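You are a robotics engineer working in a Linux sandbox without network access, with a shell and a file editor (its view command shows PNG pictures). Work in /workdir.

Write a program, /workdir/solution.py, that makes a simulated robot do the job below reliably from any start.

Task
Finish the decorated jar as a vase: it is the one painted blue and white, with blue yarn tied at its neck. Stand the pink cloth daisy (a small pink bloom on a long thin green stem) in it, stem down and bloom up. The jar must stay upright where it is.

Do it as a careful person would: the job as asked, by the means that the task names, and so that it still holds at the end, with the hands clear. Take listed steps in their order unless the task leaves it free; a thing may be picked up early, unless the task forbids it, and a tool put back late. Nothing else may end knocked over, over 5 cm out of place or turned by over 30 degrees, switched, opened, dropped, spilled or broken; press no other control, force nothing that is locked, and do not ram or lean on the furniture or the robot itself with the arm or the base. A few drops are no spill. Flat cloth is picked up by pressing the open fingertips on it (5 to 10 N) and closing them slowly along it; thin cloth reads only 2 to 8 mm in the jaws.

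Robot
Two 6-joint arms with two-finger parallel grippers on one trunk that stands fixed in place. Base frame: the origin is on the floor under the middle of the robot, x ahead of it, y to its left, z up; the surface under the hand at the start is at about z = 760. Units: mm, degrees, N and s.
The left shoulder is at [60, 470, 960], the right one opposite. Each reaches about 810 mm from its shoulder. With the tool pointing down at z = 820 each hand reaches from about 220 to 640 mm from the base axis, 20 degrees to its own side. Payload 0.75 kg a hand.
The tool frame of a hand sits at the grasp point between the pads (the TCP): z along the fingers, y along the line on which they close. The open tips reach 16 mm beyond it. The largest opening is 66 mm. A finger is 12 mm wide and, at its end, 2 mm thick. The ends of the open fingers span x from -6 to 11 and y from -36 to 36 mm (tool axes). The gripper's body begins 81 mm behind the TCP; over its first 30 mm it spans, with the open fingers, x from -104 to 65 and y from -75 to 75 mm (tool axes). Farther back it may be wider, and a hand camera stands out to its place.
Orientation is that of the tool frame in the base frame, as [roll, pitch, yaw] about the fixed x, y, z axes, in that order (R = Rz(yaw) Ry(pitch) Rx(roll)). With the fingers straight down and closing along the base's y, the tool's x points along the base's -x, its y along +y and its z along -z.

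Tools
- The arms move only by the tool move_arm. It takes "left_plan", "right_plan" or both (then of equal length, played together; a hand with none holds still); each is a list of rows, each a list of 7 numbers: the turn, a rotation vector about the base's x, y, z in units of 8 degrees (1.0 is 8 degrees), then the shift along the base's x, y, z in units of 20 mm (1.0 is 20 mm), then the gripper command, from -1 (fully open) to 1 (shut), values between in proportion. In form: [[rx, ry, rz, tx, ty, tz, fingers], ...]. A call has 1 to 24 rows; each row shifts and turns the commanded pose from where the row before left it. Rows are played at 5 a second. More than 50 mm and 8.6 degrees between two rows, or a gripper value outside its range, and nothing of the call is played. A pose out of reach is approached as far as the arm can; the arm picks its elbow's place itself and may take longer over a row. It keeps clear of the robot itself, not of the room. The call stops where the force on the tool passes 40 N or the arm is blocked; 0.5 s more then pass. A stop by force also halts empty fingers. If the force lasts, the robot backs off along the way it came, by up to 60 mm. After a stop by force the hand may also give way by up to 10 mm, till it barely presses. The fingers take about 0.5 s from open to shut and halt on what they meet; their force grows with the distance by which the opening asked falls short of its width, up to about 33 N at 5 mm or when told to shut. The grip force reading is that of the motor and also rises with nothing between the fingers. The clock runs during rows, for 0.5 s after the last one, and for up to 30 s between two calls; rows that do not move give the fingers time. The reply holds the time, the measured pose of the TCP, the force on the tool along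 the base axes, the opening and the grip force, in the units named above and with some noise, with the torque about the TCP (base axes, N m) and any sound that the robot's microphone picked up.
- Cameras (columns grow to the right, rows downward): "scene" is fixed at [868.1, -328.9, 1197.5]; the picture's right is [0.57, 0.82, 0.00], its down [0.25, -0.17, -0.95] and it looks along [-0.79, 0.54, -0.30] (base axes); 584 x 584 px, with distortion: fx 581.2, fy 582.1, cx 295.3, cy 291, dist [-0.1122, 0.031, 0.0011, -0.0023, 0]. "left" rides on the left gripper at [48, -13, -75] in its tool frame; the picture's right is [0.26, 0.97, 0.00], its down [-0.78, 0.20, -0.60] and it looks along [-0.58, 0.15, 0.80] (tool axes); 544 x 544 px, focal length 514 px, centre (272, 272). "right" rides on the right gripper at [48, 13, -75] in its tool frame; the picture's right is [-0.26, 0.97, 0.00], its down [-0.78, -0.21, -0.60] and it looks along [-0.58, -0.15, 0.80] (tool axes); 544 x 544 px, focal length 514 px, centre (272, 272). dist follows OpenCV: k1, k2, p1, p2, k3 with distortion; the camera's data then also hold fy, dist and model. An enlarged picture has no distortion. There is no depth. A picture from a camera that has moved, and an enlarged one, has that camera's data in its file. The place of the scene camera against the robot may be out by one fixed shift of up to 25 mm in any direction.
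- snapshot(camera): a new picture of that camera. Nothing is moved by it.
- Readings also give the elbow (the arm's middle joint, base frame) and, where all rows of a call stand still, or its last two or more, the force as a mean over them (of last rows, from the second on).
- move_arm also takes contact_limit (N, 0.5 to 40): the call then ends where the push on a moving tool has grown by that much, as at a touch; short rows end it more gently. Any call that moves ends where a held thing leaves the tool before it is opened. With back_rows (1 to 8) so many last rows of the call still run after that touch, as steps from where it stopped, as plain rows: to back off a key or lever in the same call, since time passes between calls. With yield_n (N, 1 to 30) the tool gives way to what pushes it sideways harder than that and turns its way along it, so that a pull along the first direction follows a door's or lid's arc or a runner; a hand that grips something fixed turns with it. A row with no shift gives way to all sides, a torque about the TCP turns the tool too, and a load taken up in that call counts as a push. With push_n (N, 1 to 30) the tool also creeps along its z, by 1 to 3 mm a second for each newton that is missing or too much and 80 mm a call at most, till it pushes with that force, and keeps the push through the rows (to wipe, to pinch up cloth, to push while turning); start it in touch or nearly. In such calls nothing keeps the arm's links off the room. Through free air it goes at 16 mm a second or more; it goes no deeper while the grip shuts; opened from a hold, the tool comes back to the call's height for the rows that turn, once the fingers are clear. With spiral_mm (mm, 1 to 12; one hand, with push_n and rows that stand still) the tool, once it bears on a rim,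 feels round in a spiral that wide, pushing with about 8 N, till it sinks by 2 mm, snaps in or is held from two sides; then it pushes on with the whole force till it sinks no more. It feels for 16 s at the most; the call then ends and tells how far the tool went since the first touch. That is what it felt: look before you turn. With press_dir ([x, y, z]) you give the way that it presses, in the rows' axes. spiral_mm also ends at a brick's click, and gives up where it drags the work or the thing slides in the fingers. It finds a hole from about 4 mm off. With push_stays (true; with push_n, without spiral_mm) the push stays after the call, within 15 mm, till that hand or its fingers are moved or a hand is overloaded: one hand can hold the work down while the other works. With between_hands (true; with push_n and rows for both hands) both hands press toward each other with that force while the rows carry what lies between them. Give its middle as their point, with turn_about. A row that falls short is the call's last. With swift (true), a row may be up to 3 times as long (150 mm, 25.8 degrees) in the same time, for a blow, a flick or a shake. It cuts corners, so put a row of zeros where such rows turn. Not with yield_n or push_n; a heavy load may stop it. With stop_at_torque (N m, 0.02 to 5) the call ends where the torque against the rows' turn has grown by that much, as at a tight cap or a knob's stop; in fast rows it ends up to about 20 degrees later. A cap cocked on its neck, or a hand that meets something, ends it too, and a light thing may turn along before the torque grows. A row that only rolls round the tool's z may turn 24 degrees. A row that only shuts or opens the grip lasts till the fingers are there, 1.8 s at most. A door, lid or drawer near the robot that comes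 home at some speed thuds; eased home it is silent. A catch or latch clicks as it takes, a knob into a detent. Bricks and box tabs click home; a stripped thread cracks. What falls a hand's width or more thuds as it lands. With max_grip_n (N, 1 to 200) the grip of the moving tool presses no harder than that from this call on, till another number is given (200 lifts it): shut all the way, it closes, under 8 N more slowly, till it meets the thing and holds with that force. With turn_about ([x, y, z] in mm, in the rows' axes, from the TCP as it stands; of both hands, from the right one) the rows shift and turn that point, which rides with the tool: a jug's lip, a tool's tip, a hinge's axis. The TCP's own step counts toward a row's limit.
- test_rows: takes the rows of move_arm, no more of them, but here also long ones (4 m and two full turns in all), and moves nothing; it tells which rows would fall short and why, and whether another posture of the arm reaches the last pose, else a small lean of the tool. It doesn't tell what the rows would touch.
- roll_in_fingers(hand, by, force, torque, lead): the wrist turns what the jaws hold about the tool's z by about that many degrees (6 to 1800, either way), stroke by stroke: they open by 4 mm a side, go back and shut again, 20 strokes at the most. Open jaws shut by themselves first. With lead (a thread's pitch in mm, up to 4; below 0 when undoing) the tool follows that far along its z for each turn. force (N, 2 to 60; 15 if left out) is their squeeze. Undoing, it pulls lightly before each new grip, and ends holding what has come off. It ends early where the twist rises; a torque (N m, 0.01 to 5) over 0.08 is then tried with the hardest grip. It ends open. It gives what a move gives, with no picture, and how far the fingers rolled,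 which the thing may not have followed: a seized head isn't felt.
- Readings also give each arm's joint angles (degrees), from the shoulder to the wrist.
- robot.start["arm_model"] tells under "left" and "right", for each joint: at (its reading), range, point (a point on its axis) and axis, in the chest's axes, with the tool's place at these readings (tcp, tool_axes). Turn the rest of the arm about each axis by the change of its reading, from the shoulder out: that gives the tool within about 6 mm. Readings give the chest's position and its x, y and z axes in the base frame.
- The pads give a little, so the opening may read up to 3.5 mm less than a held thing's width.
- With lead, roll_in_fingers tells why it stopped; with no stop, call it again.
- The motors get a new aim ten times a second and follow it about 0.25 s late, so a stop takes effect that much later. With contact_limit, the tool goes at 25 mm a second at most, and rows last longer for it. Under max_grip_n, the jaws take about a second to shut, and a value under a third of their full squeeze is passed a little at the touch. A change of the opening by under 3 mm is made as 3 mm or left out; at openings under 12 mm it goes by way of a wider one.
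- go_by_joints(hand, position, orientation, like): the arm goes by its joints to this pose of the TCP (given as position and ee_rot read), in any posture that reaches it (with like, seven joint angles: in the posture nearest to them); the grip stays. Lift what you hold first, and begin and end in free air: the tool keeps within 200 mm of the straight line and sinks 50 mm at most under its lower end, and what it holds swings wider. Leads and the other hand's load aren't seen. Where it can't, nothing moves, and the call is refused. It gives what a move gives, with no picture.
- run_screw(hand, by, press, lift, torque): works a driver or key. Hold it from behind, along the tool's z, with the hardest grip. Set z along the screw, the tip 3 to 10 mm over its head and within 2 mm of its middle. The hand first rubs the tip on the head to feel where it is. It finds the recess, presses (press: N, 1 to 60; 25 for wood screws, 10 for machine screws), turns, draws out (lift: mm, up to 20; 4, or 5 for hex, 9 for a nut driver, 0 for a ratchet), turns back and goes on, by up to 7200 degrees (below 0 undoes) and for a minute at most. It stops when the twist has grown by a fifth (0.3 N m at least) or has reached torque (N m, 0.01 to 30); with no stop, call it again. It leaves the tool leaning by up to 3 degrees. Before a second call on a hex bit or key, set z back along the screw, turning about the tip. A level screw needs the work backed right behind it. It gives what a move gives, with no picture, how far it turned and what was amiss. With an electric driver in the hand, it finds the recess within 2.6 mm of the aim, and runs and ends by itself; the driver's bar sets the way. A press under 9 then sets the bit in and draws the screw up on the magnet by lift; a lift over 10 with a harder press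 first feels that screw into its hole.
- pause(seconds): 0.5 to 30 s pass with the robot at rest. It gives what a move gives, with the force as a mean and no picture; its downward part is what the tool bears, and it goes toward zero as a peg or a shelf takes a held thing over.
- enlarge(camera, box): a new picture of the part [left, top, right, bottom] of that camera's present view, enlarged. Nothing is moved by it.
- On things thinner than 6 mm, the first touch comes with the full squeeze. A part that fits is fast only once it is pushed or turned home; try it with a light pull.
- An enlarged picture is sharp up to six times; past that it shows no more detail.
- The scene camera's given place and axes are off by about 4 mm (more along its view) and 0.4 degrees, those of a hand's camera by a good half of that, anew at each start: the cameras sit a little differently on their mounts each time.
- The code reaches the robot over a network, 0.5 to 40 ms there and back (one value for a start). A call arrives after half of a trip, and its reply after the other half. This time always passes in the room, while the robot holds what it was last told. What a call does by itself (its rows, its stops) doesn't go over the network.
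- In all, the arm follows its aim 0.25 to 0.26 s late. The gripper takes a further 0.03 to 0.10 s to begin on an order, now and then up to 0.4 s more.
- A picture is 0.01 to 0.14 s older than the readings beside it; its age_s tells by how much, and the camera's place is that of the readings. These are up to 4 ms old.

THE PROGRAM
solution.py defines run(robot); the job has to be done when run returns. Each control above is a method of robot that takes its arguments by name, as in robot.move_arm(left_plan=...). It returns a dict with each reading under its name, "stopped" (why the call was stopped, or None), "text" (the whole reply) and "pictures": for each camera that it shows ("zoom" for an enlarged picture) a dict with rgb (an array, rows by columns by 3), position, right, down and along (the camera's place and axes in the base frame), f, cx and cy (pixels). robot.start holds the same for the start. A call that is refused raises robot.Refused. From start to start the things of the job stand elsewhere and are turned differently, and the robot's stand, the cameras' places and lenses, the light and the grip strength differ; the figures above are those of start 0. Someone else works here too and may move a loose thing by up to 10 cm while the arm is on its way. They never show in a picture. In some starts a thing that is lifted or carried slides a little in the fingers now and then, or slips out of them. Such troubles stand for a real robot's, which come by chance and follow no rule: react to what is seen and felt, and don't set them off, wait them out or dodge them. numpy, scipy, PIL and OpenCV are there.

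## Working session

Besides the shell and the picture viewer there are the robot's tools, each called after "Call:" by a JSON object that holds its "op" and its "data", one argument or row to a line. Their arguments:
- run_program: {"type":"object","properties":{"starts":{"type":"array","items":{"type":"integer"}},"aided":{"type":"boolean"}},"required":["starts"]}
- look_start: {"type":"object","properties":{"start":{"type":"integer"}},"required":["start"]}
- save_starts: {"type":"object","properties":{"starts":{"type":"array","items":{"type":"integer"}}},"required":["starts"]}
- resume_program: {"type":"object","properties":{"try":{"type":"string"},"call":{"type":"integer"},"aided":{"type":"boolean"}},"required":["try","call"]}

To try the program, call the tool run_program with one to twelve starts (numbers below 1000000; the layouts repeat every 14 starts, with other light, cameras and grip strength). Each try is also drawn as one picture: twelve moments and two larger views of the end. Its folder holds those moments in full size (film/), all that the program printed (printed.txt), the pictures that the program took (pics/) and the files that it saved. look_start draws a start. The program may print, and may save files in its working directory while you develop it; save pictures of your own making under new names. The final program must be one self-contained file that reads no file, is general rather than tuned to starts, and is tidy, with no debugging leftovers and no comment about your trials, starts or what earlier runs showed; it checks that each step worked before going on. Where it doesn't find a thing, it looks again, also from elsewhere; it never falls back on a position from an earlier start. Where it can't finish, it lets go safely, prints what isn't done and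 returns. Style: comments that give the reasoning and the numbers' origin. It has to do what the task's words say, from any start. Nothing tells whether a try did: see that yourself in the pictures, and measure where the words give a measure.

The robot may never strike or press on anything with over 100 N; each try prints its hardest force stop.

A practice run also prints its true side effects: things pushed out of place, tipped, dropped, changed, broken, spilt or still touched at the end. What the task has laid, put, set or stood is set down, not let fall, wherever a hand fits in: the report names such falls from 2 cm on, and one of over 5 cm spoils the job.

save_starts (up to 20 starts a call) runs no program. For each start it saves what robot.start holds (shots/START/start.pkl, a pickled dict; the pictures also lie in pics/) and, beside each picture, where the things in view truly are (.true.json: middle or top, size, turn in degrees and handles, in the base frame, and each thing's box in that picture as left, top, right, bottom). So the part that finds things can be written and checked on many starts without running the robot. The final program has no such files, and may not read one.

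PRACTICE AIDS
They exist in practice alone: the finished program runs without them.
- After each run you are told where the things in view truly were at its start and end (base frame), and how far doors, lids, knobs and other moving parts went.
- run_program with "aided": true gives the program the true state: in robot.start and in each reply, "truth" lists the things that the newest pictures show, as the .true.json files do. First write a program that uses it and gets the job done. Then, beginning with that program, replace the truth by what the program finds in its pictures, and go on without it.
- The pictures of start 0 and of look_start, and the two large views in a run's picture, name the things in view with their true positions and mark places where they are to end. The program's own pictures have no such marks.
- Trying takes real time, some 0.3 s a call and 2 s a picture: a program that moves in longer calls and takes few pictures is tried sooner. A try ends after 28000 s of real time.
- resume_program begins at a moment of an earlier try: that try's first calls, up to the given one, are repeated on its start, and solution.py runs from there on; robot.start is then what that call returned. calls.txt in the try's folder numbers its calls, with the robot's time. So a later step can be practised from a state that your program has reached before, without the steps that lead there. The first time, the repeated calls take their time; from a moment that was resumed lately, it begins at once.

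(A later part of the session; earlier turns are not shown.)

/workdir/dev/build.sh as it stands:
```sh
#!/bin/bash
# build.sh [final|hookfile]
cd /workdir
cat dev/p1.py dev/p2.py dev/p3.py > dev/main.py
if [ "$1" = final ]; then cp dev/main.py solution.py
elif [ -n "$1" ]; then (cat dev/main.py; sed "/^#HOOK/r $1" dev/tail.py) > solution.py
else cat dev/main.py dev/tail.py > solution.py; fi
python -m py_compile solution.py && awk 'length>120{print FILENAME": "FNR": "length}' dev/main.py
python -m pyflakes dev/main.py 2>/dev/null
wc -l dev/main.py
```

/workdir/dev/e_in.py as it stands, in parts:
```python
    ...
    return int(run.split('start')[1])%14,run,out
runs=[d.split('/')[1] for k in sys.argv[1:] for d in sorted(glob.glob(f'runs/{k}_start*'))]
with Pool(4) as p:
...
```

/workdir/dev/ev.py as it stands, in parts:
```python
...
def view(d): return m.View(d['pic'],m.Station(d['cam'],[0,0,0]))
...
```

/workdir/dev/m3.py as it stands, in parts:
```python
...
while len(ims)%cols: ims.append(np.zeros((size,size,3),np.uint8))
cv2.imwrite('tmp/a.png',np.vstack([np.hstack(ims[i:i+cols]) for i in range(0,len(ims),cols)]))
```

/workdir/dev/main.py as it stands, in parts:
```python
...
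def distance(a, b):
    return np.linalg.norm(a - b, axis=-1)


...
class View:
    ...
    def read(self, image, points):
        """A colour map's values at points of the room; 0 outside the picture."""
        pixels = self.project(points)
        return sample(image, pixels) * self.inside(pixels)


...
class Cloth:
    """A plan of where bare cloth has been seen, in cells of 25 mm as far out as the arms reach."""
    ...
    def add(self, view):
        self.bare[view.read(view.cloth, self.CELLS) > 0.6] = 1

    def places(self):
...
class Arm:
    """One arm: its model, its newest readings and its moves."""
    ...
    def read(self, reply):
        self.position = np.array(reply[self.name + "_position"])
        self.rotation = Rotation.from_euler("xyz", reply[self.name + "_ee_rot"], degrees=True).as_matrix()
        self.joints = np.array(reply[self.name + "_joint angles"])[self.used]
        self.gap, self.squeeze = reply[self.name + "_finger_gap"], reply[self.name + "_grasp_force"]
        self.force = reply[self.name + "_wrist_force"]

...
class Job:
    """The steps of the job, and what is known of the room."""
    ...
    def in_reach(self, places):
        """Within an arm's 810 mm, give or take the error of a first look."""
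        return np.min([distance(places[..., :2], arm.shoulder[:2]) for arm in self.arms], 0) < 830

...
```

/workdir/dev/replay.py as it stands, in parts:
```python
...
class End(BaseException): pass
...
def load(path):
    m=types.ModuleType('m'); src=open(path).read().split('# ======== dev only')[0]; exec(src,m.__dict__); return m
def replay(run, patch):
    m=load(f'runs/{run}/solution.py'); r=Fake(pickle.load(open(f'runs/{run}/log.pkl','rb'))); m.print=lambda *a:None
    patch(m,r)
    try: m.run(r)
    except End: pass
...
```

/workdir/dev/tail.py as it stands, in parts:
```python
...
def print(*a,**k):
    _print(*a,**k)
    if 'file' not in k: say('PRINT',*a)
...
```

```bash
cd /workdir && python3 dev/audit.py 61; for d in runs/061_*; do echo $d $(grep "inward\|drawn in\|plan \|\] spot\|STOPPED\|fingers 1.0" $d/say.txt | sed 's/^\[[^]]*\] //; s/cpu.*//' | cut -c1-60 | tr '\n' '|'); done; grep -v "bloom\|traces" runs/061_start978/say.txt | sed -n '1,/fingers 1.0/p' | tail -14 | cut -c1-200
```

```text
061_start1006 L12 narrow 19.0; height 10.5; slid -13.5; force 19 pick_up
061_start1020 L12 narrow 19.2; slid -11.4
061_start1034 L12 slid -11.3; force 19 pick_up
061_start1048 L12 slid -14.9
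061_start1062 L12 force 15 pick_up
061_start1076 L12 narrow 21.3; slid -11.8
061_start26 L12 slid -11.6
061_start768 L12 narrow 19.4; slid -11.0; force 18 pick_up
061_start852 L12 slid -12.2; force 14 pick_up
061_start866 L12 slid -10.5; force 14 pick_up
061_start978 L12 slid -11.3; force 14 pick_up
061_start992 L12 narrow 19.3; slid -9.4; force 14 pick_up
12 runs
runs/061_start1006 spot [[267.4 96.3 779.9] [466.4 175.7 762.1]] |plan (38, 'left', (32, -1, 5, 0), 280) |fingers 1.0 gap 1.6 at [271.4 125.2 777.2] |inward [ 1. 0.3 -0. ] |drawn in True |spot [[310.1 121.1 779.9] [513.1 189.8 762.1]] |plan (36, 'left', (32, -1, 5, 0), 280) |fingers 1.0 gap 0.0 at [337.2 130.4 778. ] |
runs/061_start1020 spot [[229.4 82.5 781.1] [428.4 162. 763.3]] |plan (47, 'left', (32, -1, 5, 0), 280) |fingers 1.0 gap 1.6 at [280.5 116.8 777.2] |inward [ 1. 0.2 -0. ] |drawn in True |spot [[305.8 131.5 780.1] [513.6 183.7 762.3]] |plan (40, 'left', (32, -1, 5, 0), 280) |fingers 1.0 gap 1.6 at [339. 139.4 786.3] |
runs/061_start1034 spot [[266.2 141.1 779.6] [479.3 163.4 761.8]] |plan (42, 'left', (32, -1, 5, 0), 280) |fingers 1.0 gap 1.4 at [279.3 121.3 777.4] |inward [ 1. -0.1 -0. ] |drawn in True |spot [[311.7 120.9 779.6] [522. 161.9 761.8]] |plan (39, 'left', (32, -1, 5, 0), 280) |fingers 1.0 gap 1.4 at [341. 124.3 785.1] |
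runs/061_start1048 spot [[235.9 129.9 779.9] [448.3 158. 762.1]] |plan (48, 'left', (32, -1, 5, 0), 280) |fingers 1.0 gap 1.4 at [273.5 125.2 777.7] |inward [ 1. -0.1 -0. ] |drawn in True |spot [[311.3 113.8 779.9] [520.2 161.4 762.1]] |plan (37, 'left', (32, -1, 5, 0), 280) |fingers 1.0 gap 1.4 at [338. 120. 785.8] |
runs/061_start1062 spot [[267.5 147.3 779.5] [481.1 164. 761.7]] |plan (40, 'left', (32, -1, 5, 0), 280) |fingers 1.0 gap 1.4 at [277.1 121.2 777. ] |inward [ 0.9 -0.3 -0. ] |drawn in True |spot [[314. 89.8 779.4] [519.1 151.8 761.6]] |plan (41, 'left', (32, -1, 5, 0), 280) |fingers 1.0 gap 0.3 at [341.5 95.6 782. ] |
runs/061_start1076 spot [[266.5 151. 779.5] [480.6 159.8 761.7]] |plan (40, 'left', (32, -1, 5, 0), 280) |fingers 1.0 gap 1.3 at [276.4 123.2 777.3] |inward [ 1. -0.2 -0. ] |drawn in True |spot [[306.2 124.8 779.7] [518.8 150.7 761.9]] |plan (37, 'left', (32, -1, 5, 0), 280) |fingers 1.0 gap 0.0 at [335.4 129.6 783.6] |
runs/061_start26 spot [[277.1 135. 779.3] [489. 167. 761.5]] |plan (41, 'left', (32, -1, 5, 0), 280) |fingers 1.0 gap 1.5 at [277.6 120.1 777.5] |inward [ 1. 0.1 -0. ] |drawn in True |spot [[317.4 104.8 779.3] [520.5 173.1 761.5]] |plan (37, 'left', (32, -1, 5, 0), 280) |fingers 1.0 gap 0.0 at [342.9 111.6 781. ] |
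runs/061_start768 spot [[264.1 91.8 780. ] [461.1 176.1 762.2]] |plan (37, 'left', (32, -1, 5, 0), 280) |fingers 1.0 gap 1.4 at [275.6 119. 777.3] |inward [1. 0.2 0. ] |drawn in True |spot [[322.2 100.8 779.9] [516.9 190.3 762.1]] |plan (35, 'left', (32, -1, 5, 0), 280) |fingers 1.0 gap 0.0 at [350.2 107.7 783.2] |
runs/061_start852 spot [[263.8 90.3 779.8] [461.6 172.6 762. ]] |plan (39, 'left', (32, -1, 5, 0), 280) |fingers 1.0 gap 1.5 at [274.7 118.3 777. ] |inward [ 1. 0.2 -0. ] |drawn in True |spot [[318.2 96.5 780. ] [516.2 178.4 762.2]] |plan (39, 'left', (32, -1, 5, 0), 280) |fingers 1.0 gap 1.5 at [349.4 104.2 786.1] |
runs/061_start866 spot [[231.3 85. 780.6] [430.6 163.7 762.8]] |plan (45, 'left', (32, -1, 5, 0), 280) |fingers 1.0 gap 1.4 at [277.7 126.8 777.5] |inward [ 1. 0.3 -0. ] |drawn in True |spot [[325.5 105.7 779.6] [522.4 190. 761.8]] |plan (37, 'left', (32, -1, 5, 0), 280) |fingers 1.0 gap 1.4 at [351.6 113. 790.6] |
runs/061_start978 spot [[271.8 128. 779.4] [482.1 168.7 761.6]] |plan (41, 'left', (32, -1, 5, 0), 280) |fingers 1.0 gap 1.4 at [276.7 120.5 777.3] |inward None |drawn in False |
runs/061_start992 spot [[265.5 88.7 779.8] [460.9 176.6 762. ]] |plan (35, 'left', (32, -1, 5, 0), 280) |fingers 1.0 gap 1.4 at [280.2 120.9 777.2] |inward [ 1. 0.3 -0. ] |drawn in True |spot [[314.6 116.6 779.8] [520.7 175.3 762. ]] |plan (38, 'left', (32, -1, 5, 0), 280) |fingers 1.0 gap 1.6 at [342.3 127.4 786.5] |
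[6 2s] plan (41, 'left', (32, -1, 5, 0), 280) cpu 0.5 
[7 7s] aim right True [ 92.9   7.7  76.4 -30.1  97.   76.4] 
[16 17s] look [('s', 535, ([ -0.1,  -0.2,   0. ,  -4. ,  15.2, -15. ])), ('l', 111, ([ 3.1, -2.7, -6.8,  2.3,  1.9, -0. ])), ('r', 259, ([-0.1,  0.4, -1.8, -0.3, -1.5, -1.2]))] jar [466.6 -85.1 760. ]
[16 17s]   lying moved [-18.7  -7.9 -11.6] height [5.2 1.9] 
[20 24s]     settle left [ 1.  -0.8  1.7] calls 4 
[24 25s] look [('s', 556, ([ -0.1,  -0.2,   0.1,  -4.7,  15.4, -15.1])), ('l', 36, ([ 2.6, -2.3, -7.5,  0.4,  1.1, -0.1]))] jar [467.8 -84.1 760. ] 
[24 25s]   lying moved [-2.4 -1.6 -2.7] height [2.5 1.9] 
[26 27s]     settle left [-0.6  1.5 -0.6] calls 2 
[30 28s] look [('s', 556, ([ -0.1,  -0.2,   0.1,  -5.3,  15.8, -15.3])), ('l', 22, ([ 1.6, -1.3, -7.3,  0.2,  0.4,  0.8]))] jar [467.8 -83.9 760. ] 
[30 28s]   lying moved [-1.7 -0.9 -1.2] height [1.3 1.9] 
[31 30s]     settle left [-0.4  0.4 -0.1] calls 1 
[32 32s] fingers 0.4 gap 20.0 at [276.  124.4 790.1] 
[33 33s]     settle left [ 0.8 -0.5 -1.6] calls 1 
[34 36s] fingers 1.0 gap 1.4 at [276.7 120.5 777.3] 
```

View /workdir/runs/061_start1006/film.png

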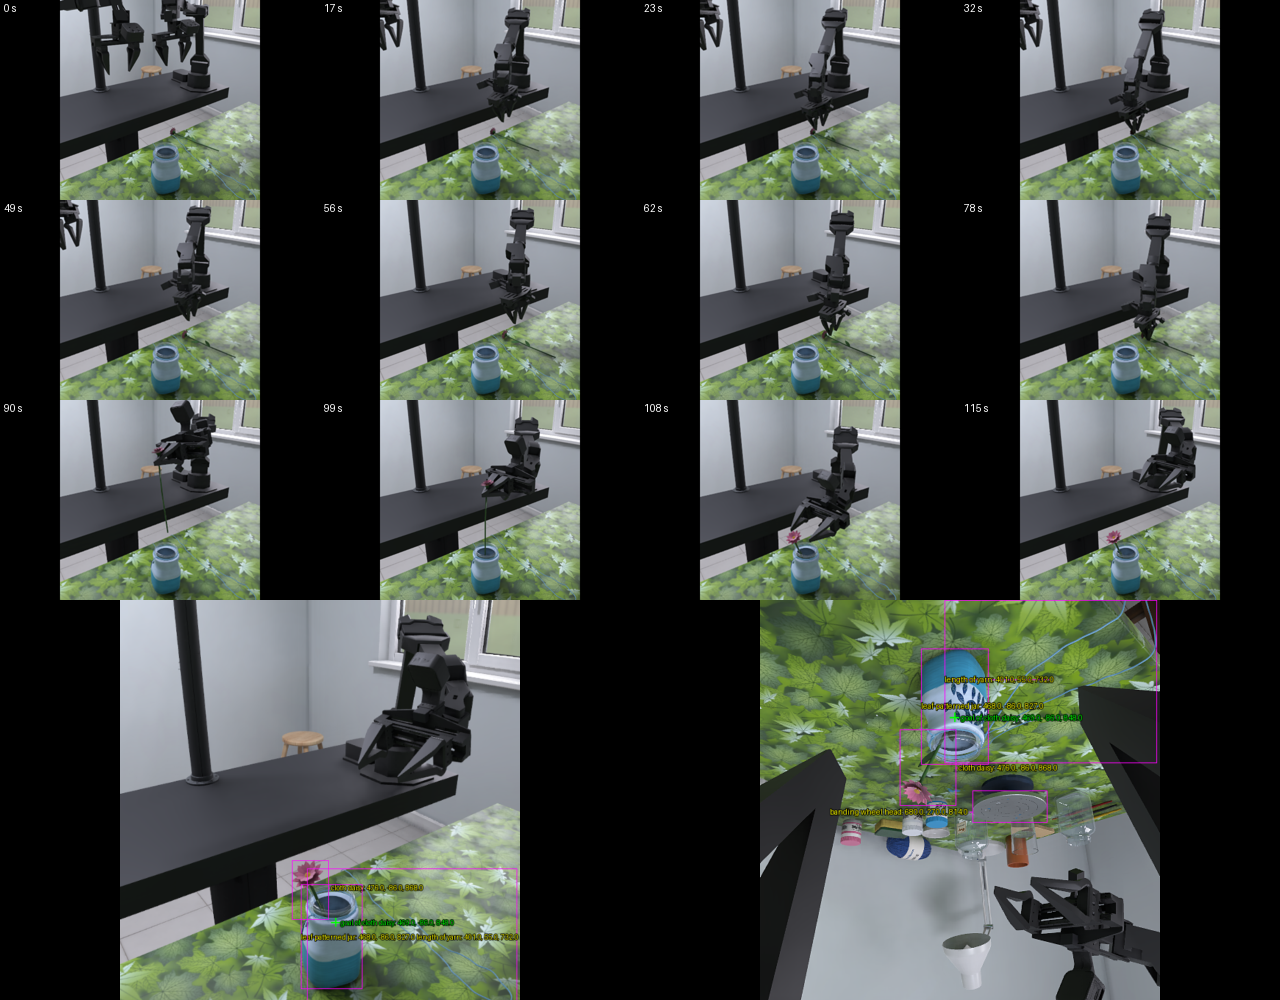

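```bash
cd /workdir && cat > dev/e_map.py <<'EOF'
import sys,pickle,numpy as np,cv2
sys.path.insert(0,'dev')
from replay import *
ims=[]
for run in sys.argv[1:]:
    def patch(m,r):
        f=m.Cloth.inward; add=m.Cloth.add; n=[]
        def g(c,place):
            im=cv2.resize((c.bare[32:82,52:92]*200).astype(np.uint8),None,fx=10,fy=10,interpolation=cv2.INTER_NEAREST); im=cv2.cvtColor(im,cv2.COLOR_GRAY2BGR)
            p=(int((place[0]-0)/2.5+5),int((place[1]+500)/2.5+5)); cv2.circle(im,p,40,(0,0,255)); cv2.circle(im,p,3,(0,0,255),-1); cv2.putText(im,run,(5,20),0,0.6,(0,255,255))
            ims.append(im); near=c.CELLS[(c.bare>0)&(m.distance(c.CELLS[...,:2],place[:2])<100)]; print(run,place,near.mean(0)-place); raise End()
        m.Cloth.inward=g
    replay(run,patch)
cv2.imwrite('tmp/a.png',np.hstack(ims))
EOF
python3 dev/e_map.py 061_start978 061_start1006 061_start1062; grep -h "fingers 0.4" runs/061_start1006/say.txt runs/061_start1076/say.txt runs/061_start992/say.txt runs/061_start1020/say.txt; grep -v "traces" runs/061_start1006/say.txt | sed -n '/drawn in/,/fingers 1.0/p' | grep "lying\|bloom\|settle\|fingers"
```

```text
061_start978 [249.1 116.5 761.2] [17.3  1.5 -1.2]
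061_start1006 [246.8 114.8 760.6] [30.1  9.3 -0.6]
061_start1062 [249.4 118.5 760.8] [23.1 -8.5 -0.8]
[32 32s] fingers 0.4 gap 20.0 at [270.6 119.9 789.5] 
[73 71s] fingers 0.4 gap 19.0 at [336.1 130.8 790.7] 
[28 30s] fingers 0.4 gap 20.0 at [275.5 126.7 791.2] 
[72 68s] fingers 0.4 gap 21.3 at [336.2 130.6 801.7] 
[31 32s] fingers 0.4 gap 20.0 at [276.6 128.  789.3] 
[73 72s] fingers 0.4 gap 19.3 at [341.3 127.2 802.6] 
[35 38s] fingers 0.4 gap 20.1 at [279.8 117.3 796.1] 
[79 79s] fingers 0.4 gap 19.2 at [339.4 139.5 800.9] 
[48 50s]     bloom 0.56 slid 4.5 
[48 50s]     bloom 0.69 slid 4.9 
[49 50s]     bloom 0.42 slid 0.8 
[58 56s]     bloom 0.64 slid -1.4 
[58 56s]     bloom 0.59 slid 1.6 
[58 56s]     bloom 0.65 slid -1.5 
[58 56s]   lying moved [-0.9  2.8 -3.4] height [13.8  1.2] 
[60 61s]     settle left [ 0.5 -0.1  1.1] calls 2 
[64 62s]     bloom 0.62 slid 0.5 
[64 62s]     bloom 0.58 slid 2.3 
[64 62s]     bloom 0.62 slid -0.2 
[64 62s]   lying moved [-2.6  0.8 -1.8] height [12.1  1. ] 
[66 65s]     settle left [-0.2 -0.3  1.8] calls 2 
[70 66s]     bloom 0.67 slid -1.7 
[70 66s]     bloom 0.24 slid 0.9 
[70 66s]     bloom 0.66 slid -1.2 
[70 66s]   lying moved [ 0.7 -0.6 -1.6] height [10.5  0.2] 
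[72 69s]     settle left [0.6 0.1 0.9] calls 2 
[73 71s] fingers 0.4 gap 19.0 at [336.1 130.8 790.7] 
[77 75s]     settle left [-2.   1.7 -2.2] calls 4 
[78 78s] fingers 1.0 gap 0.0 at [337.2 130.4 778. ] 
```

View /workdir/tmp/a.png

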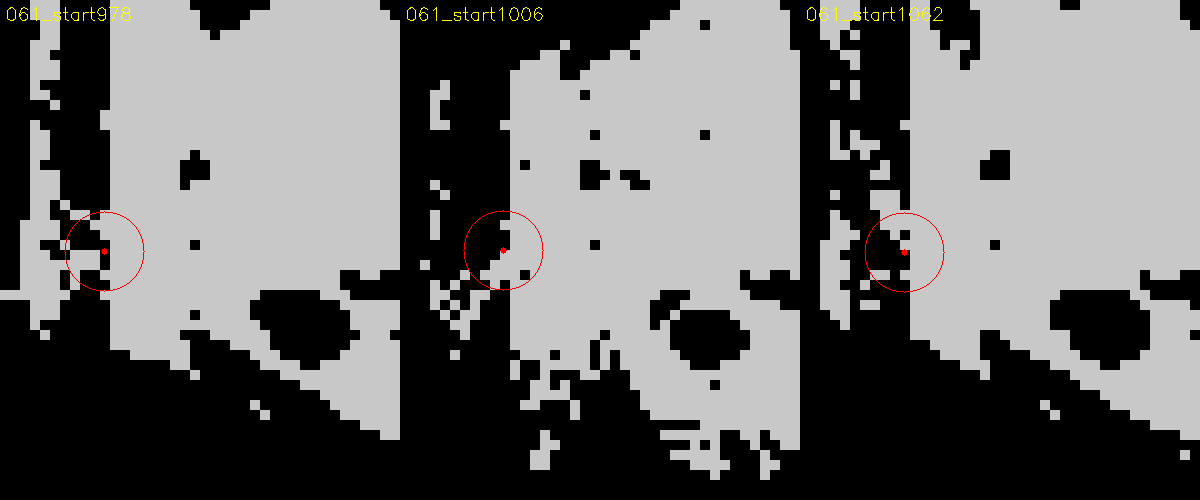

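```bash
cd /workdir && cat > dev/e_dark.py <<'EOF'
import sys,pickle,numpy as np,cv2,glob
sys.path.insert(0,'dev')
from replay import *
from multiprocessing import Pool
def one(run):
    T=[];F=[]
    def patch(m,r):
        add=m.Cloth.add
        def a(c,view):
            add(c,view)
            ok=view.read(view.cloth,c.CELLS)>0.6
            g=cv2.blur(view.log[...,1],(9,9)); 
            v=view.read(g,c.CELLS); rel=v-np.percentile(g,75)
            x=c.CELLS[...,0]
            T.append(np.c_[v,rel][...,0:0].ravel()) if 0 else None
            T.append(np.stack([v[ok&(x>290)&(x<700)],rel[ok&(x>290)&(x<700)]],1)); F.append(np.stack([v[ok&(x<225)&(x>0)],rel[ok&(x<225)&(x>0)]],1))
        m.Cloth.add=a
        def g(c,place): raise End()
        m.Cloth.inward=g
    replay(run,patch)
    T=np.concatenate(T);F=np.concatenate(F)
    return run,len(T),(np.exp(np.percentile(T[:,0],[1,5,50]))-8).round(),np.percentile(T[:,1],[1,5,50]).round(2),len(F),(np.exp(np.percentile(F[:,0],[50,90,98]))-8).round(),np.percentile(F[:,1],[50,90,98]).round(2)
np.set_printoptions(precision=2)
with Pool(2) as p:
    for x in p.map(one,[d.split('/')[1] for d in sorted(glob.glob('runs/061_start*'))]): print(*x)
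EOF
timeout 560 python3 dev/e_dark.py
```

```text
061_start1006 2209 [ 34.  73. 136.] [-1.23 -0.66 -0.12] 47 [25. 37. 46.] [-1.64 -1.35 -1.2 ]
061_start1020 3104 [ 35.  78. 139.] [-1.36 -0.68 -0.14] 46 [27. 41. 42.] [-1.62 -1.16 -1.12]
061_start1034 3738 [ 47.  75. 128.] [-1.05 -0.59 -0.15] 95 [27. 34. 36.] [-1.42 -1.32 -1.27]
061_start1048 4281 [ 44.  80. 128.] [-1.05 -0.54 -0.14] 18 [17. 18. 20.] [-1.62 -1.55 -1.4 ]
061_start1062 3684 [ 57.  80. 131.] [-0.88 -0.61 -0.19] 220 [28. 33. 34.] [-1.54 -1.26 -1.15]
061_start1076 4506 [ 61.  83. 129.] [-0.83 -0.58 -0.21] 149 [29. 33. 35.] [-1.51 -1.44 -1.3 ]
061_start26 2824 [ 47.  82. 141.] [-1.07 -0.67 -0.18] 87 [26. 29. 34.] [-1.61 -1.37 -1.29]
061_start768 2451 [ 59.  80. 128.] [-0.83 -0.55 -0.15] 42 [24. 30. 37.] [-1.65 -1.37 -1.34]
061_start852 2371 [ 65.  92. 147.] [-0.88 -0.54 -0.1 ] 172 [26. 31. 40.] [-1.66 -1.5  -1.37]
061_start866 3116 [ 29.  67. 128.] [-1.36 -0.72 -0.15] 107 [30. 41. 48.] [-1.61 -1.3  -1.15]
061_start978 2624 [ 45.  84. 144.] [-1.13 -0.7  -0.19] 159 [27. 29. 32.] [-1.66 -1.39 -1.25]
061_start992 2267 [ 34.  79. 139.] [-1.25 -0.57 -0.13] 280 [26. 31. 36.] [-1.65 -1.52 -1.41]
```

```bash
cd /workdir && python3 - <<'EOF'
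def sub(old,new):
    hits=[p for p in ('dev/p1.py','dev/p2.py','dev/p3.py') if old in open(p).read()]
    assert len(hits)==1,(old,hits)
    s=open(hits[0]).read(); assert s.count(old)==1; open(hits[0],'w').write(s.replace(old,new))
sub('''        self.bare[view.read(view.cloth, self.CELLS) > 0.6] = 1
''','''        # The black robot takes on the cloth's green as well, but with less than a third of its brightness.
        light = cv2.blur(view.log[..., 1], (9, 9))
        self.bare[view.read(view.cloth * (light > np.percentile(light, 75) - 1.1), self.CELLS) > 0.6] = 1
''')
EOF
dev/build.sh; cat > dev/e_map2.py <<'EOF'
import sys,pickle,numpy as np,cv2,glob
sys.path.insert(0,'dev')
from replay import *
from multiprocessing import Pool
new=load('dev/main.py')
def one(run):
    out=[]
    def patch(m,r):
        c2=new.Cloth(); add=m.Cloth.add; f=m.Arm.fingers; pu=m.Job.pick_up; J=[]
        def a(c,v): add(c,v); c2.add(v)
        m.Cloth.add=a
        def p(s): J[:]=[s]; return pu(s)
        m.Job.pick_up=p
        def g(s,grip,**k):
            if grip==m.SHUT:
                j=J[0]; place=j.daisy.top; res=[]
                for c in (j.cloth,c2):
                    near=c.CELLS[(c.bare>0)&(m.distance(c.CELLS[...,:2],place[:2])<100)]
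                    res.append((int(c.bare[j.in_reach(c.CELLS)].sum()),(near.mean(0)-place)[:2].round()))
                im=np.dstack([j.cloth.bare,c2.bare,j.cloth.bare])[2:82,42:92]*200
                out.extend([res,cv2.resize(im.astype(np.uint8),None,fx=4,fy=4,interpolation=cv2.INTER_NEAREST)]); raise End()
            return f(s,grip,**k)
        m.Arm.fingers=g
    replay(run,patch)
    return int(run.split('start')[1])%14,run,out
runs=[d.split('/')[1] for k in sys.argv[1:] for d in sorted(glob.glob(f'runs/{k}_start*'))]
with Pool(2) as p: R=[x for x in sorted(p.map(one,runs),key=lambda x:x[:2]) if x[2]]
for L,run,o in R: print(L,run,o[0])
ims=[o[1] for _,_,o in R]; ims+=[ims[0]*0]*(-len(ims)%8)
cv2.imwrite('tmp/a.png',np.vstack([np.hstack(ims[i:i+8]) for i in range(0,len(ims),8)]))
EOF
timeout 560 python3 dev/e_map2.py 055 061 | sed 's/array//g'
```

```text
1519 dev/main.py
0 055_start812 [(1075, ([-1.,  1.])), (905, ([-1.,  1.]))]
1 055_start813 [(1141, ([ 3., -3.])), (1028, ([ 3., -3.]))]
2 055_start814 [(1128, ([2., 1.])), (906, ([2., 1.]))]
3 055_start815 [(1589, ([ 3., -2.])), (1226, ([ 3., -2.]))]
4 055_start816 [(1027, ([-1., -0.])), (875, ([-1., -0.]))]
5 055_start817 [(1353, ([5., 0.])), (1112, ([7., 1.]))]
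6 055_start818 [(797, ([-0., -2.])), (735, ([-0., -2.]))]
7 055_start819 [(1295, ([3., 2.])), (1282, ([3., 2.]))]
8 055_start820 [(912, ([-0., -1.])), (837, ([-0., -1.]))]
9 055_start821 [(1348, ([-3.,  2.])), (1340, ([-7.,  2.]))]
10 055_start822 [(815, ([0., 2.])), (781, ([2., 3.]))]
11 055_start823 [(1304, ([-0.,  5.])), (1173, ([-0.,  5.]))]
12 061_start1006 [(867, ([30.,  9.])), (829, ([43.,  3.]))]
12 061_start1020 [(1049, ([30.,  5.])), (983, ([36., 10.]))]
12 061_start1034 [(1206, ([32., -3.])), (1134, ([45.,  3.]))]
12 061_start1048 [(1448, ([30., -4.])), (1428, ([36., -3.]))]
12 061_start1062 [(1221, ([23., -9.])), (1099, ([43.,  3.]))]
12 061_start1076 [(1333, ([32., -7.])), (1235, ([38., -6.]))]
12 061_start26 [(1028, ([19.,  1.])), (938, ([44.,  4.]))]
12 061_start768 [(916, ([37., 10.])), (860, ([43.,  9.]))]
12 061_start852 [(985, ([35.,  7.])), (865, ([37.,  7.]))]
12 061_start866 [(1121, ([25.,  7.])), (1023, ([25.,  7.]))]
12 061_start978 [(966, ([17.,  1.])), (856, ([45.,  6.]))]
12 061_start992 [(1002, ([19.,  6.])), (861, ([45., -1.]))]
```

View /workdir/tmp/a.png

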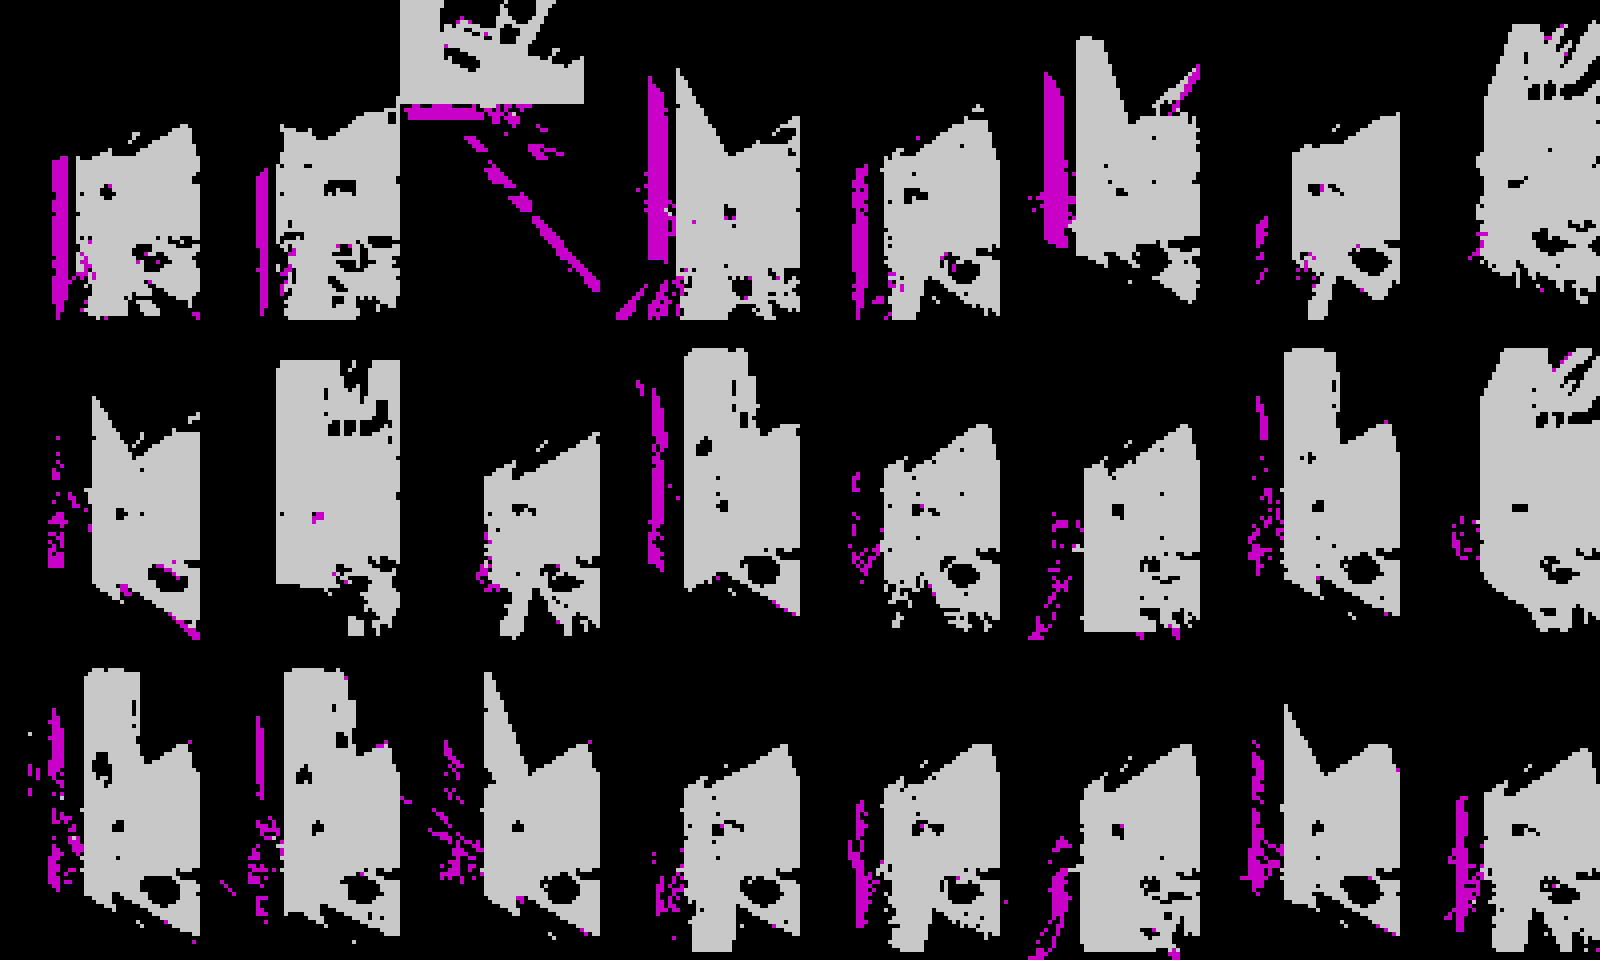

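```bash
cd /workdir && cat dev/build.sh && wc -l dev/main.py solution.py && sed -n 1,330p dev/main.py
```

```text
#!/bin/bash
# build.sh [final|hookfile]
cd /workdir
cat dev/p1.py dev/p2.py dev/p3.py > dev/main.py
if [ "$1" = final ]; then cp dev/main.py solution.py
elif [ -n "$1" ]; then (cat dev/main.py; sed "/^#HOOK/r $1" dev/tail.py) > solution.py
else cat dev/main.py dev/tail.py > solution.py; fi
python -m py_compile solution.py && awk 'length>120{print FILENAME": "FNR": "length}' dev/main.py
python -m pyflakes dev/main.py 2>/dev/null
wc -l dev/main.py
  1519 dev/main.py
  1579 solution.py
  3098 total
"""Stands the pink cloth daisy in the blue and white jar.

The arms are soft and their readings are some degrees off, so nothing is placed by readings alone:

1. The print of the table cloth ties all pictures together and gives the true pose of each camera and hand.
2. The jar is found by its two colours, the daisy as a pink spot with a straight green stem running from it.
3. One hand pinches the stem just under the bloom and turns level, so that the stem hangs plumb.
4. The scene camera and the other hand's camera guide the stem through the mouth and down to the jar's floor.
5. The hand opens and draws back, and the cameras check that the daisy stands.

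A step that fails raises Trouble; the hand backs out and the job goes on from what is then seen.
Units are mm and degrees, places are in the base frame, and a pose is (position, rotation matrix).
"""
import itertools
from collections import Counter, namedtuple

import cv2
import numpy as np
from scipy.optimize import least_squares
from scipy.spatial.transform import Rotation

UP = np.array([0.0, 0.0, 1.0])
TABLE_Z = 760.0  # Given with the task.

# Measured sizes of the two things. The jar is 81 mm square with round corners; its radius is taken over the corners.
JAR_HEIGHT, JAR_RADIUS, JAR_FLOOR, MOUTH_RADIUS = 135.0, 44.0, 8.0, 28.0
DAISY_LENGTH, BLOOM_RADIUS, STEM_RADIUS = 215.0, 21.0, 1.7
LYING_Z = TABLE_Z + 19.5  # A lying daisy rests on its petals and its tip: this is the middle of its bloom.
STANDING_Z = TABLE_Z + 205  # The same for a daisy that leans in the jar by the 20 to 25 degrees that the mouth allows.

# Gripper commands. Ajar (43 mm) leaves the bloom in sight; narrow (20 mm) keeps yarn beside the stem out of the pinch.
OPEN, AJAR, NARROW, SHUT = -1.0, -0.3, 0.4, 1.0
SQUEEZE = 15  # N: plenty for a few grams, and half of what the fingers can do.
# Tool axes, from the gripper's description. The stem is pinched in the middle of the fingers' width and 9 mm from
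# their ends, so that the ends pass over any yarn that lies under a daisy propped up by its bloom.
PINCH = np.array([2.5, 0.0, 7.0])
FINGERTIPS = np.array([[x, y, 16.0] for x in (-6, 11) for y in (-11, 11)])
# Balls (x, y, z, radius) that cover the wrist, the gripper's body, its camera and the open fingers, in tool axes.
HAND_BALLS = np.array([
    [0, 0, -200, 42], [0, 0, -150, 42], [0, 0, -100, 30], [0, 52, -98, 28], [0, -52, -98, 28],
    [-78, 0, -104, 33], [-42, 0, -118, 26], [48, 0, -85, 20],
    [0, 42, -58, 26], [0, -42, -58, 26], [0, 34, -24, 16], [0, -34, -24, 16]], float)
# The robot's own stand, measured: the box of the plank that carries the arms, and the pole behind it.
PLANK = np.array([[-290.0, -630.0, 770.0], [165.0, 630.0, 840.0]])
POLE = np.array([-250.0, 0.0])

HOVER = 80.0  # Height over the grasp where the arm's swings begin and end; joint friction eats up to 20 mm of it.
LEAN = 8.0  # The daisy is let go leaning away from the hand, so that it tips away from the fingers.
RETREAT = 110.0  # Takes the fingers past the bloom whichever way it leans: 70 mm of lean, its radius and a margin.


class Trouble(Exception):
    """A step did not work."""


# ---------------------------------------------------------------- geometry

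def unit(v):
    return v / np.linalg.norm(v, axis=-1, keepdims=True)


def flat(v):
    """The horizontal direction of v."""
    return unit(v * np.array([1.0, 1.0, 0.0]))


def turn(axis, degrees):
    """Rotation matrix (or a stack of them) about a unit axis."""
    return Rotation.from_rotvec(np.multiply.outer(np.radians(degrees), axis)).as_matrix()


def level(degrees):
    """Horizontal unit vector(s) with this heading."""
    a = np.radians(degrees)
    return np.stack([np.cos(a), np.sin(a), np.zeros_like(a)], -1)


def angle_about(axis, a, b):
    """Signed angle that turns a towards b about the axis."""
    return np.degrees(np.arctan2(axis @ np.cross(a, b), a @ b - (a @ axis) * (b @ axis)))


def angle_between(a, b):
    return np.degrees(np.arctan2(np.linalg.norm(np.cross(a, b)), a @ b))


def acute(a, b):
    """The angle between two lines, 0 to 90 degrees."""
    return 90 - abs(90 - angle_between(a, b))


def align(a, b):
    """Smallest rotation that takes the unit vector a to b."""
    return turn(unit(np.cross(a, b) + 1e-12), angle_between(a, b))


def distance(a, b):
    return np.linalg.norm(a - b, axis=-1)


def ramp(value, low, high):
    """0 below low, 1 above high, and linear between them."""
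    return np.clip((value - low) / (high - low), 0, 1)


def square_grid(steps):
    """All horizontal offsets with x and y taken from the steps."""
    return np.stack(np.meshgrid(steps, steps, 0.0), -1).reshape(-1, 3)


class Rod:
    """The daisy's axis: the middle of the bloom's top, and the unit vector from the stem's tip towards it."""

    def __init__(self, top, axis):
        self.top, self.axis = np.asarray(top, float), unit(np.asarray(axis, float))

    @classmethod
    def resting(cls, top, heading):
        """With the tip on the table."""
        top = np.r_[top[:2], max(top[2], TABLE_Z + STEM_RADIUS)]
        rise = min((top[2] - TABLE_Z - STEM_RADIUS) / DAISY_LENGTH, 0.85)
        return cls(top, np.sqrt(1 - rise ** 2) * level(heading) + rise * UP)

    @property
    def tip(self):
        return self.at(DAISY_LENGTH)

    def at(self, from_top):
        return self.top - np.multiply.outer(from_top, self.axis)

    def at_height(self, z):
        return self.top + self.axis * (z - self.top[2]) / self.axis[2]

    def ends(self):
        return self.at([0, DAISY_LENGTH])

    def turned(self, from_top, axis):
        """Swung about one of its points into this direction."""
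        return Rod(self.at(from_top) + from_top * axis, axis)

    def placed(self, position, rotation):
        """From the axes of a tool at this pose to the base frame."""
        return Rod(position + rotation @ self.top, rotation @ self.axis)

    def held_by(self, position, rotation):
        """From the base frame to the axes of a tool at this pose."""
        return Rod((self.top - position) @ rotation, self.axis @ rotation)


# ---------------------------------------------------------------- cameras

def camera_pose(picture):
    axes = np.column_stack([picture["right"], picture["down"], picture["along"]])
    return np.array(picture["position"], float), Rotation.from_matrix(axes).as_matrix()


def sample(image, pixels):
    """Interpolated values of an image at an array of pixel places."""
    grid = pixels.reshape(-1, pixels.shape[-2], 2).astype(np.float32)
    values = cv2.remap(image, grid, None, cv2.INTER_LINEAR, borderMode=cv2.BORDER_REPLICATE)
    return values.reshape(pixels.shape[:-1] + image.shape[2:])


class Station:
    """One placing of a camera, with the error of its given pose: a turn (degrees) about a pivot, and a shift (mm)."""

    def __init__(self, name, pivot, error=np.zeros(6)):
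        self.name, self.pivot, self.error = name, np.array(pivot, float), error
        self.matches = 0  # How many spots of the cloth tie it to other stations.

    def correct(self, position, rotation, error=None):
        """The true pose of something that is read at this one."""
        error = self.error if error is None else error
        fix = cv2.Rodrigues(np.radians(error[:3]))[0]
        return self.pivot + fix @ (position - self.pivot) + error[3:], fix @ rotation

    def reading_for(self, position, rotation):
        """What the tool has to read to be truly at this pose; on a short way its error travels with it."""
        return position - self.error[3:], cv2.Rodrigues(np.radians(self.error[:3]))[0].T @ rotation


class View:
    """A picture with its camera model and its colour maps (0 to 1)."""

    def __init__(self, picture, station):
        self.station, self.given = station, camera_pose(picture)
        self.focal = np.array([picture["f"], picture.get("fy", picture["f"])])
        self.centre = np.array([picture["cx"], picture["cy"]]) - 0.5
        self.dist = np.array(picture.get("dist", np.zeros(5)), float)
        self.size = np.array(picture["rgb"].shape[1::-1])
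        # Differences of logarithms are colour ratios, which stay the same in light and shade. The ramps lie between
        # each thing's colour and the cloth's, with about 0.1 to spare for a camera's colour cast.
        self.log = np.log(picture["rgb"].astype(np.float32) + 8)
        red, green, blue = cv2.GaussianBlur(self.log, (0, 0), 0.8).transpose(2, 0, 1)
        self.pink = ramp(red - green, 0.15, 0.35) * ramp(blue - green + 0.15 * (red - green), -0.05, 0.08)
        self.blue = ramp(green - red, 0.3, 0.5) * ramp(blue - green, -0.12, 0.02)
        self.white = ramp(blue - green, -0.12, -0.02) * (1 - self.blue) * ramp(green - np.median(green), -0.9, -0.5)
        self.cloth = cv2.blur(ramp(2 * green - red - blue, 0.05, 0.25) * ramp(green - blue, 0.0, 0.1), (9, 9))
        # Green against red tells the stem from the cloth best; the other two channels vary more within the print.
        self.tint = np.dstack([green - red, 0.4 * (green - blue), 0.35 * green])

    @property
    def pose(self):
        return self.station.correct(*self.given)

    @property
    def eye(self):
        return self.pose[0]

    def project(self, points):
        eye, axes = self.pose
        local = (points - eye) @ axes
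        spots = np.clip(local[..., :2] / np.maximum(local[..., 2:], 1e-3), -3, 3)
        if self.dist.any():
            k1, k2, p1, p2, k3 = self.dist
            x, y = spots[..., 0], spots[..., 1]
            r2 = np.minimum(x * x + y * y, 1)  # The lens model holds in the picture only; far outside it folds back.
            gain = 1 + r2 * (k1 + r2 * (k2 + r2 * k3))
            spots = np.stack([x * gain + 2 * p1 * x * y + p2 * (r2 + 2 * x * x),
                              y * gain + p1 * (r2 + 2 * y * y) + 2 * p2 * x * y], -1)
        return spots * self.focal + self.centre

    def rays(self, pixels):
        spots = ((pixels - self.centre) / self.focal).reshape(-1, 1, 2)
        spots = cv2.undistortPoints(spots, np.eye(3), self.dist).reshape(-1, 2)
        return unit(np.c_[spots, np.ones(len(spots))] @ self.pose[1].T)

    def down_to(self, rays, z):
        """Where the rays reach this height; those that do not sink end far away."""
        return self.eye + rays * (z - self.eye[2]) / np.minimum(rays[..., 2:], -0.02)

    def scale(self, points):
        """Pixels per millimetre at these points."""
        eye, axes = self.pose
        return self.focal[0] / np.maximum((points - eye) @ axes[:, 2], 1.0)

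    def inside(self, pixels):
        return ((pixels >= 0) & (pixels <= self.size - 1)).all(-1)

    def shows(self, points):
        return self.inside(self.project(points))

    def read(self, image, points):
        """A colour map's values at points of the room; 0 outside the picture."""
        pixels = self.project(points)
        return sample(image, pixels) * self.inside(pixels)


def tied(views):
    """The views whose pose the cloth has confirmed, or all if there is none."""
    return [view for view in views if view.station.matches] or views


class Cloth:
    """A plan of where bare cloth has been seen, in cells of 25 mm as far out as the arms reach."""

    STEPS = np.arange(-1300, 1301, 25.0)
    CELLS = (TABLE_Z * UP + square_grid(STEPS)).reshape(len(STEPS), len(STEPS), 3)

    def __init__(self):
        self.bare = np.zeros(self.CELLS.shape[:2], np.float32)

    def add(self, view):
        # The black robot takes on the cloth's green as well, but with less than a third of its brightness.
        light = cv2.blur(view.log[..., 1], (9, 9))
        self.bare[view.read(view.cloth * (light > np.percentile(light, 75) - 1.1), self.CELLS) > 0.6] = 1

    def places(self):
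        return self.CELLS[::2, ::2][self.bare[::2, ::2] > 0]

    def inward(self, place):
        """The way away from the table's edge, or None if there is no edge at this place.

        The middle of the cloth within 100 mm lies 42 mm in from an edge; a thing on it makes about 10 mm.
        """
        near = self.CELLS[(self.bare > 0) & (distance(self.CELLS[..., :2], place[:2]) < 100)]
        return flat(near.mean(0) - place) if len(near) and distance(near.mean(0)[:2], place[:2]) > 18 else None

    def is_bare_round(self, daisy):
        """Whether there is room for a lying daisy, and for open fingers beside it."""
        beside = np.outer([-35, 0, 35], unit(np.cross(UP, daisy.axis)))
        points = daisy.at(np.linspace(-30, DAISY_LENGTH + 10, 10))[:, None] + beside
        return sample(self.bare, (points[..., :2] - self.STEPS[0]) / 25).min() > 0.5


def table_to_camera(position, rotation):
    """Homography from table points (x, y, 1) to directions in the camera."""
    return rotation.T @ np.column_stack([[1, 0, 0], [0, 1, 0], TABLE_Z * UP - position])


class Patch:
    """The cloth's print in one picture, as features of its plan view at 1 mm a pixel.

    Plan views look alike from all sides and need no turning or scaling to be compared.
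    """

    def __init__(self, view):
        self.station, self.given = view.station, view.given
        self.drawn_by = table_to_camera(*view.pose)
        self.points, self.looks = np.zeros((0, 2)), None
        grid = np.stack(np.meshgrid(*[np.linspace(0, n - 1, 16) for n in view.size]), -1).reshape(-1, 2)
        ground = view.down_to(view.rays(grid), TABLE_Z)
        # Seen at less than 15 degrees (sine 1 / 3.8) the print is too smeared to be of use.
        ground = ground[distance(ground, view.eye) < 3.8 * (view.eye[2] - TABLE_Z), :2]
        if len(ground) < 8:
            return
        middle = np.median(ground, 0)
        low, high = np.maximum(ground.min(0), middle - 450), np.minimum(ground.max(0), middle + 450)
        x, y = np.meshgrid(np.arange(low[0], high[0] + 20), np.arange(low[1], high[1] + 20))
        pixels = view.project(np.stack([x, y, np.full_like(x, TABLE_Z)], -1))
        blur = np.clip(0.3 * view.scale(np.r_[middle, TABLE_Z]), 0.3, 3)
        grey = sample(cv2.GaussianBlur(view.log[..., :2].mean(-1), (0, 0), blur), pixels)
        # Whatever is wider than a printed leaf's lobe is lighting and is taken out.
        grey = np.clip(128 + 130 * (grey - cv2.GaussianBlur(grey, (0, 0), 12)), 0, 255).astype(np.uint8)
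        cloth = view.inside(pixels) & (cv2.GaussianBlur(sample(view.cloth, pixels), (0, 0), 5) > 0.3)
        sift = cv2.SIFT_create(contrastThreshold=0.02)
        found = sift.detect(grey, cv2.erode(cloth.astype(np.uint8), np.ones((9, 9))))
        found = sorted({k.pt: k for k in found if k.size < 16}.values(), key=lambda k: -k.response)[:1200]
        if len(found) >= 12:
            unturned = [cv2.KeyPoint(*k.pt, k.size, 0, k.response, k.octave) for k in found]
            found, self.looks = sift.compute(grey, unturned)
            self.points = np.array([k.pt for k in found]) + low

    def to_table(self, error=None):
        """Homography from the plan view as it was drawn to the table."""
        return np.linalg.solve(table_to_camera(*self.station.correct(*self.given, error)), self.drawn_by)

    def placed(self):
        return cv2.perspectiveTransform(self.points[None], self.to_table())[0]
```

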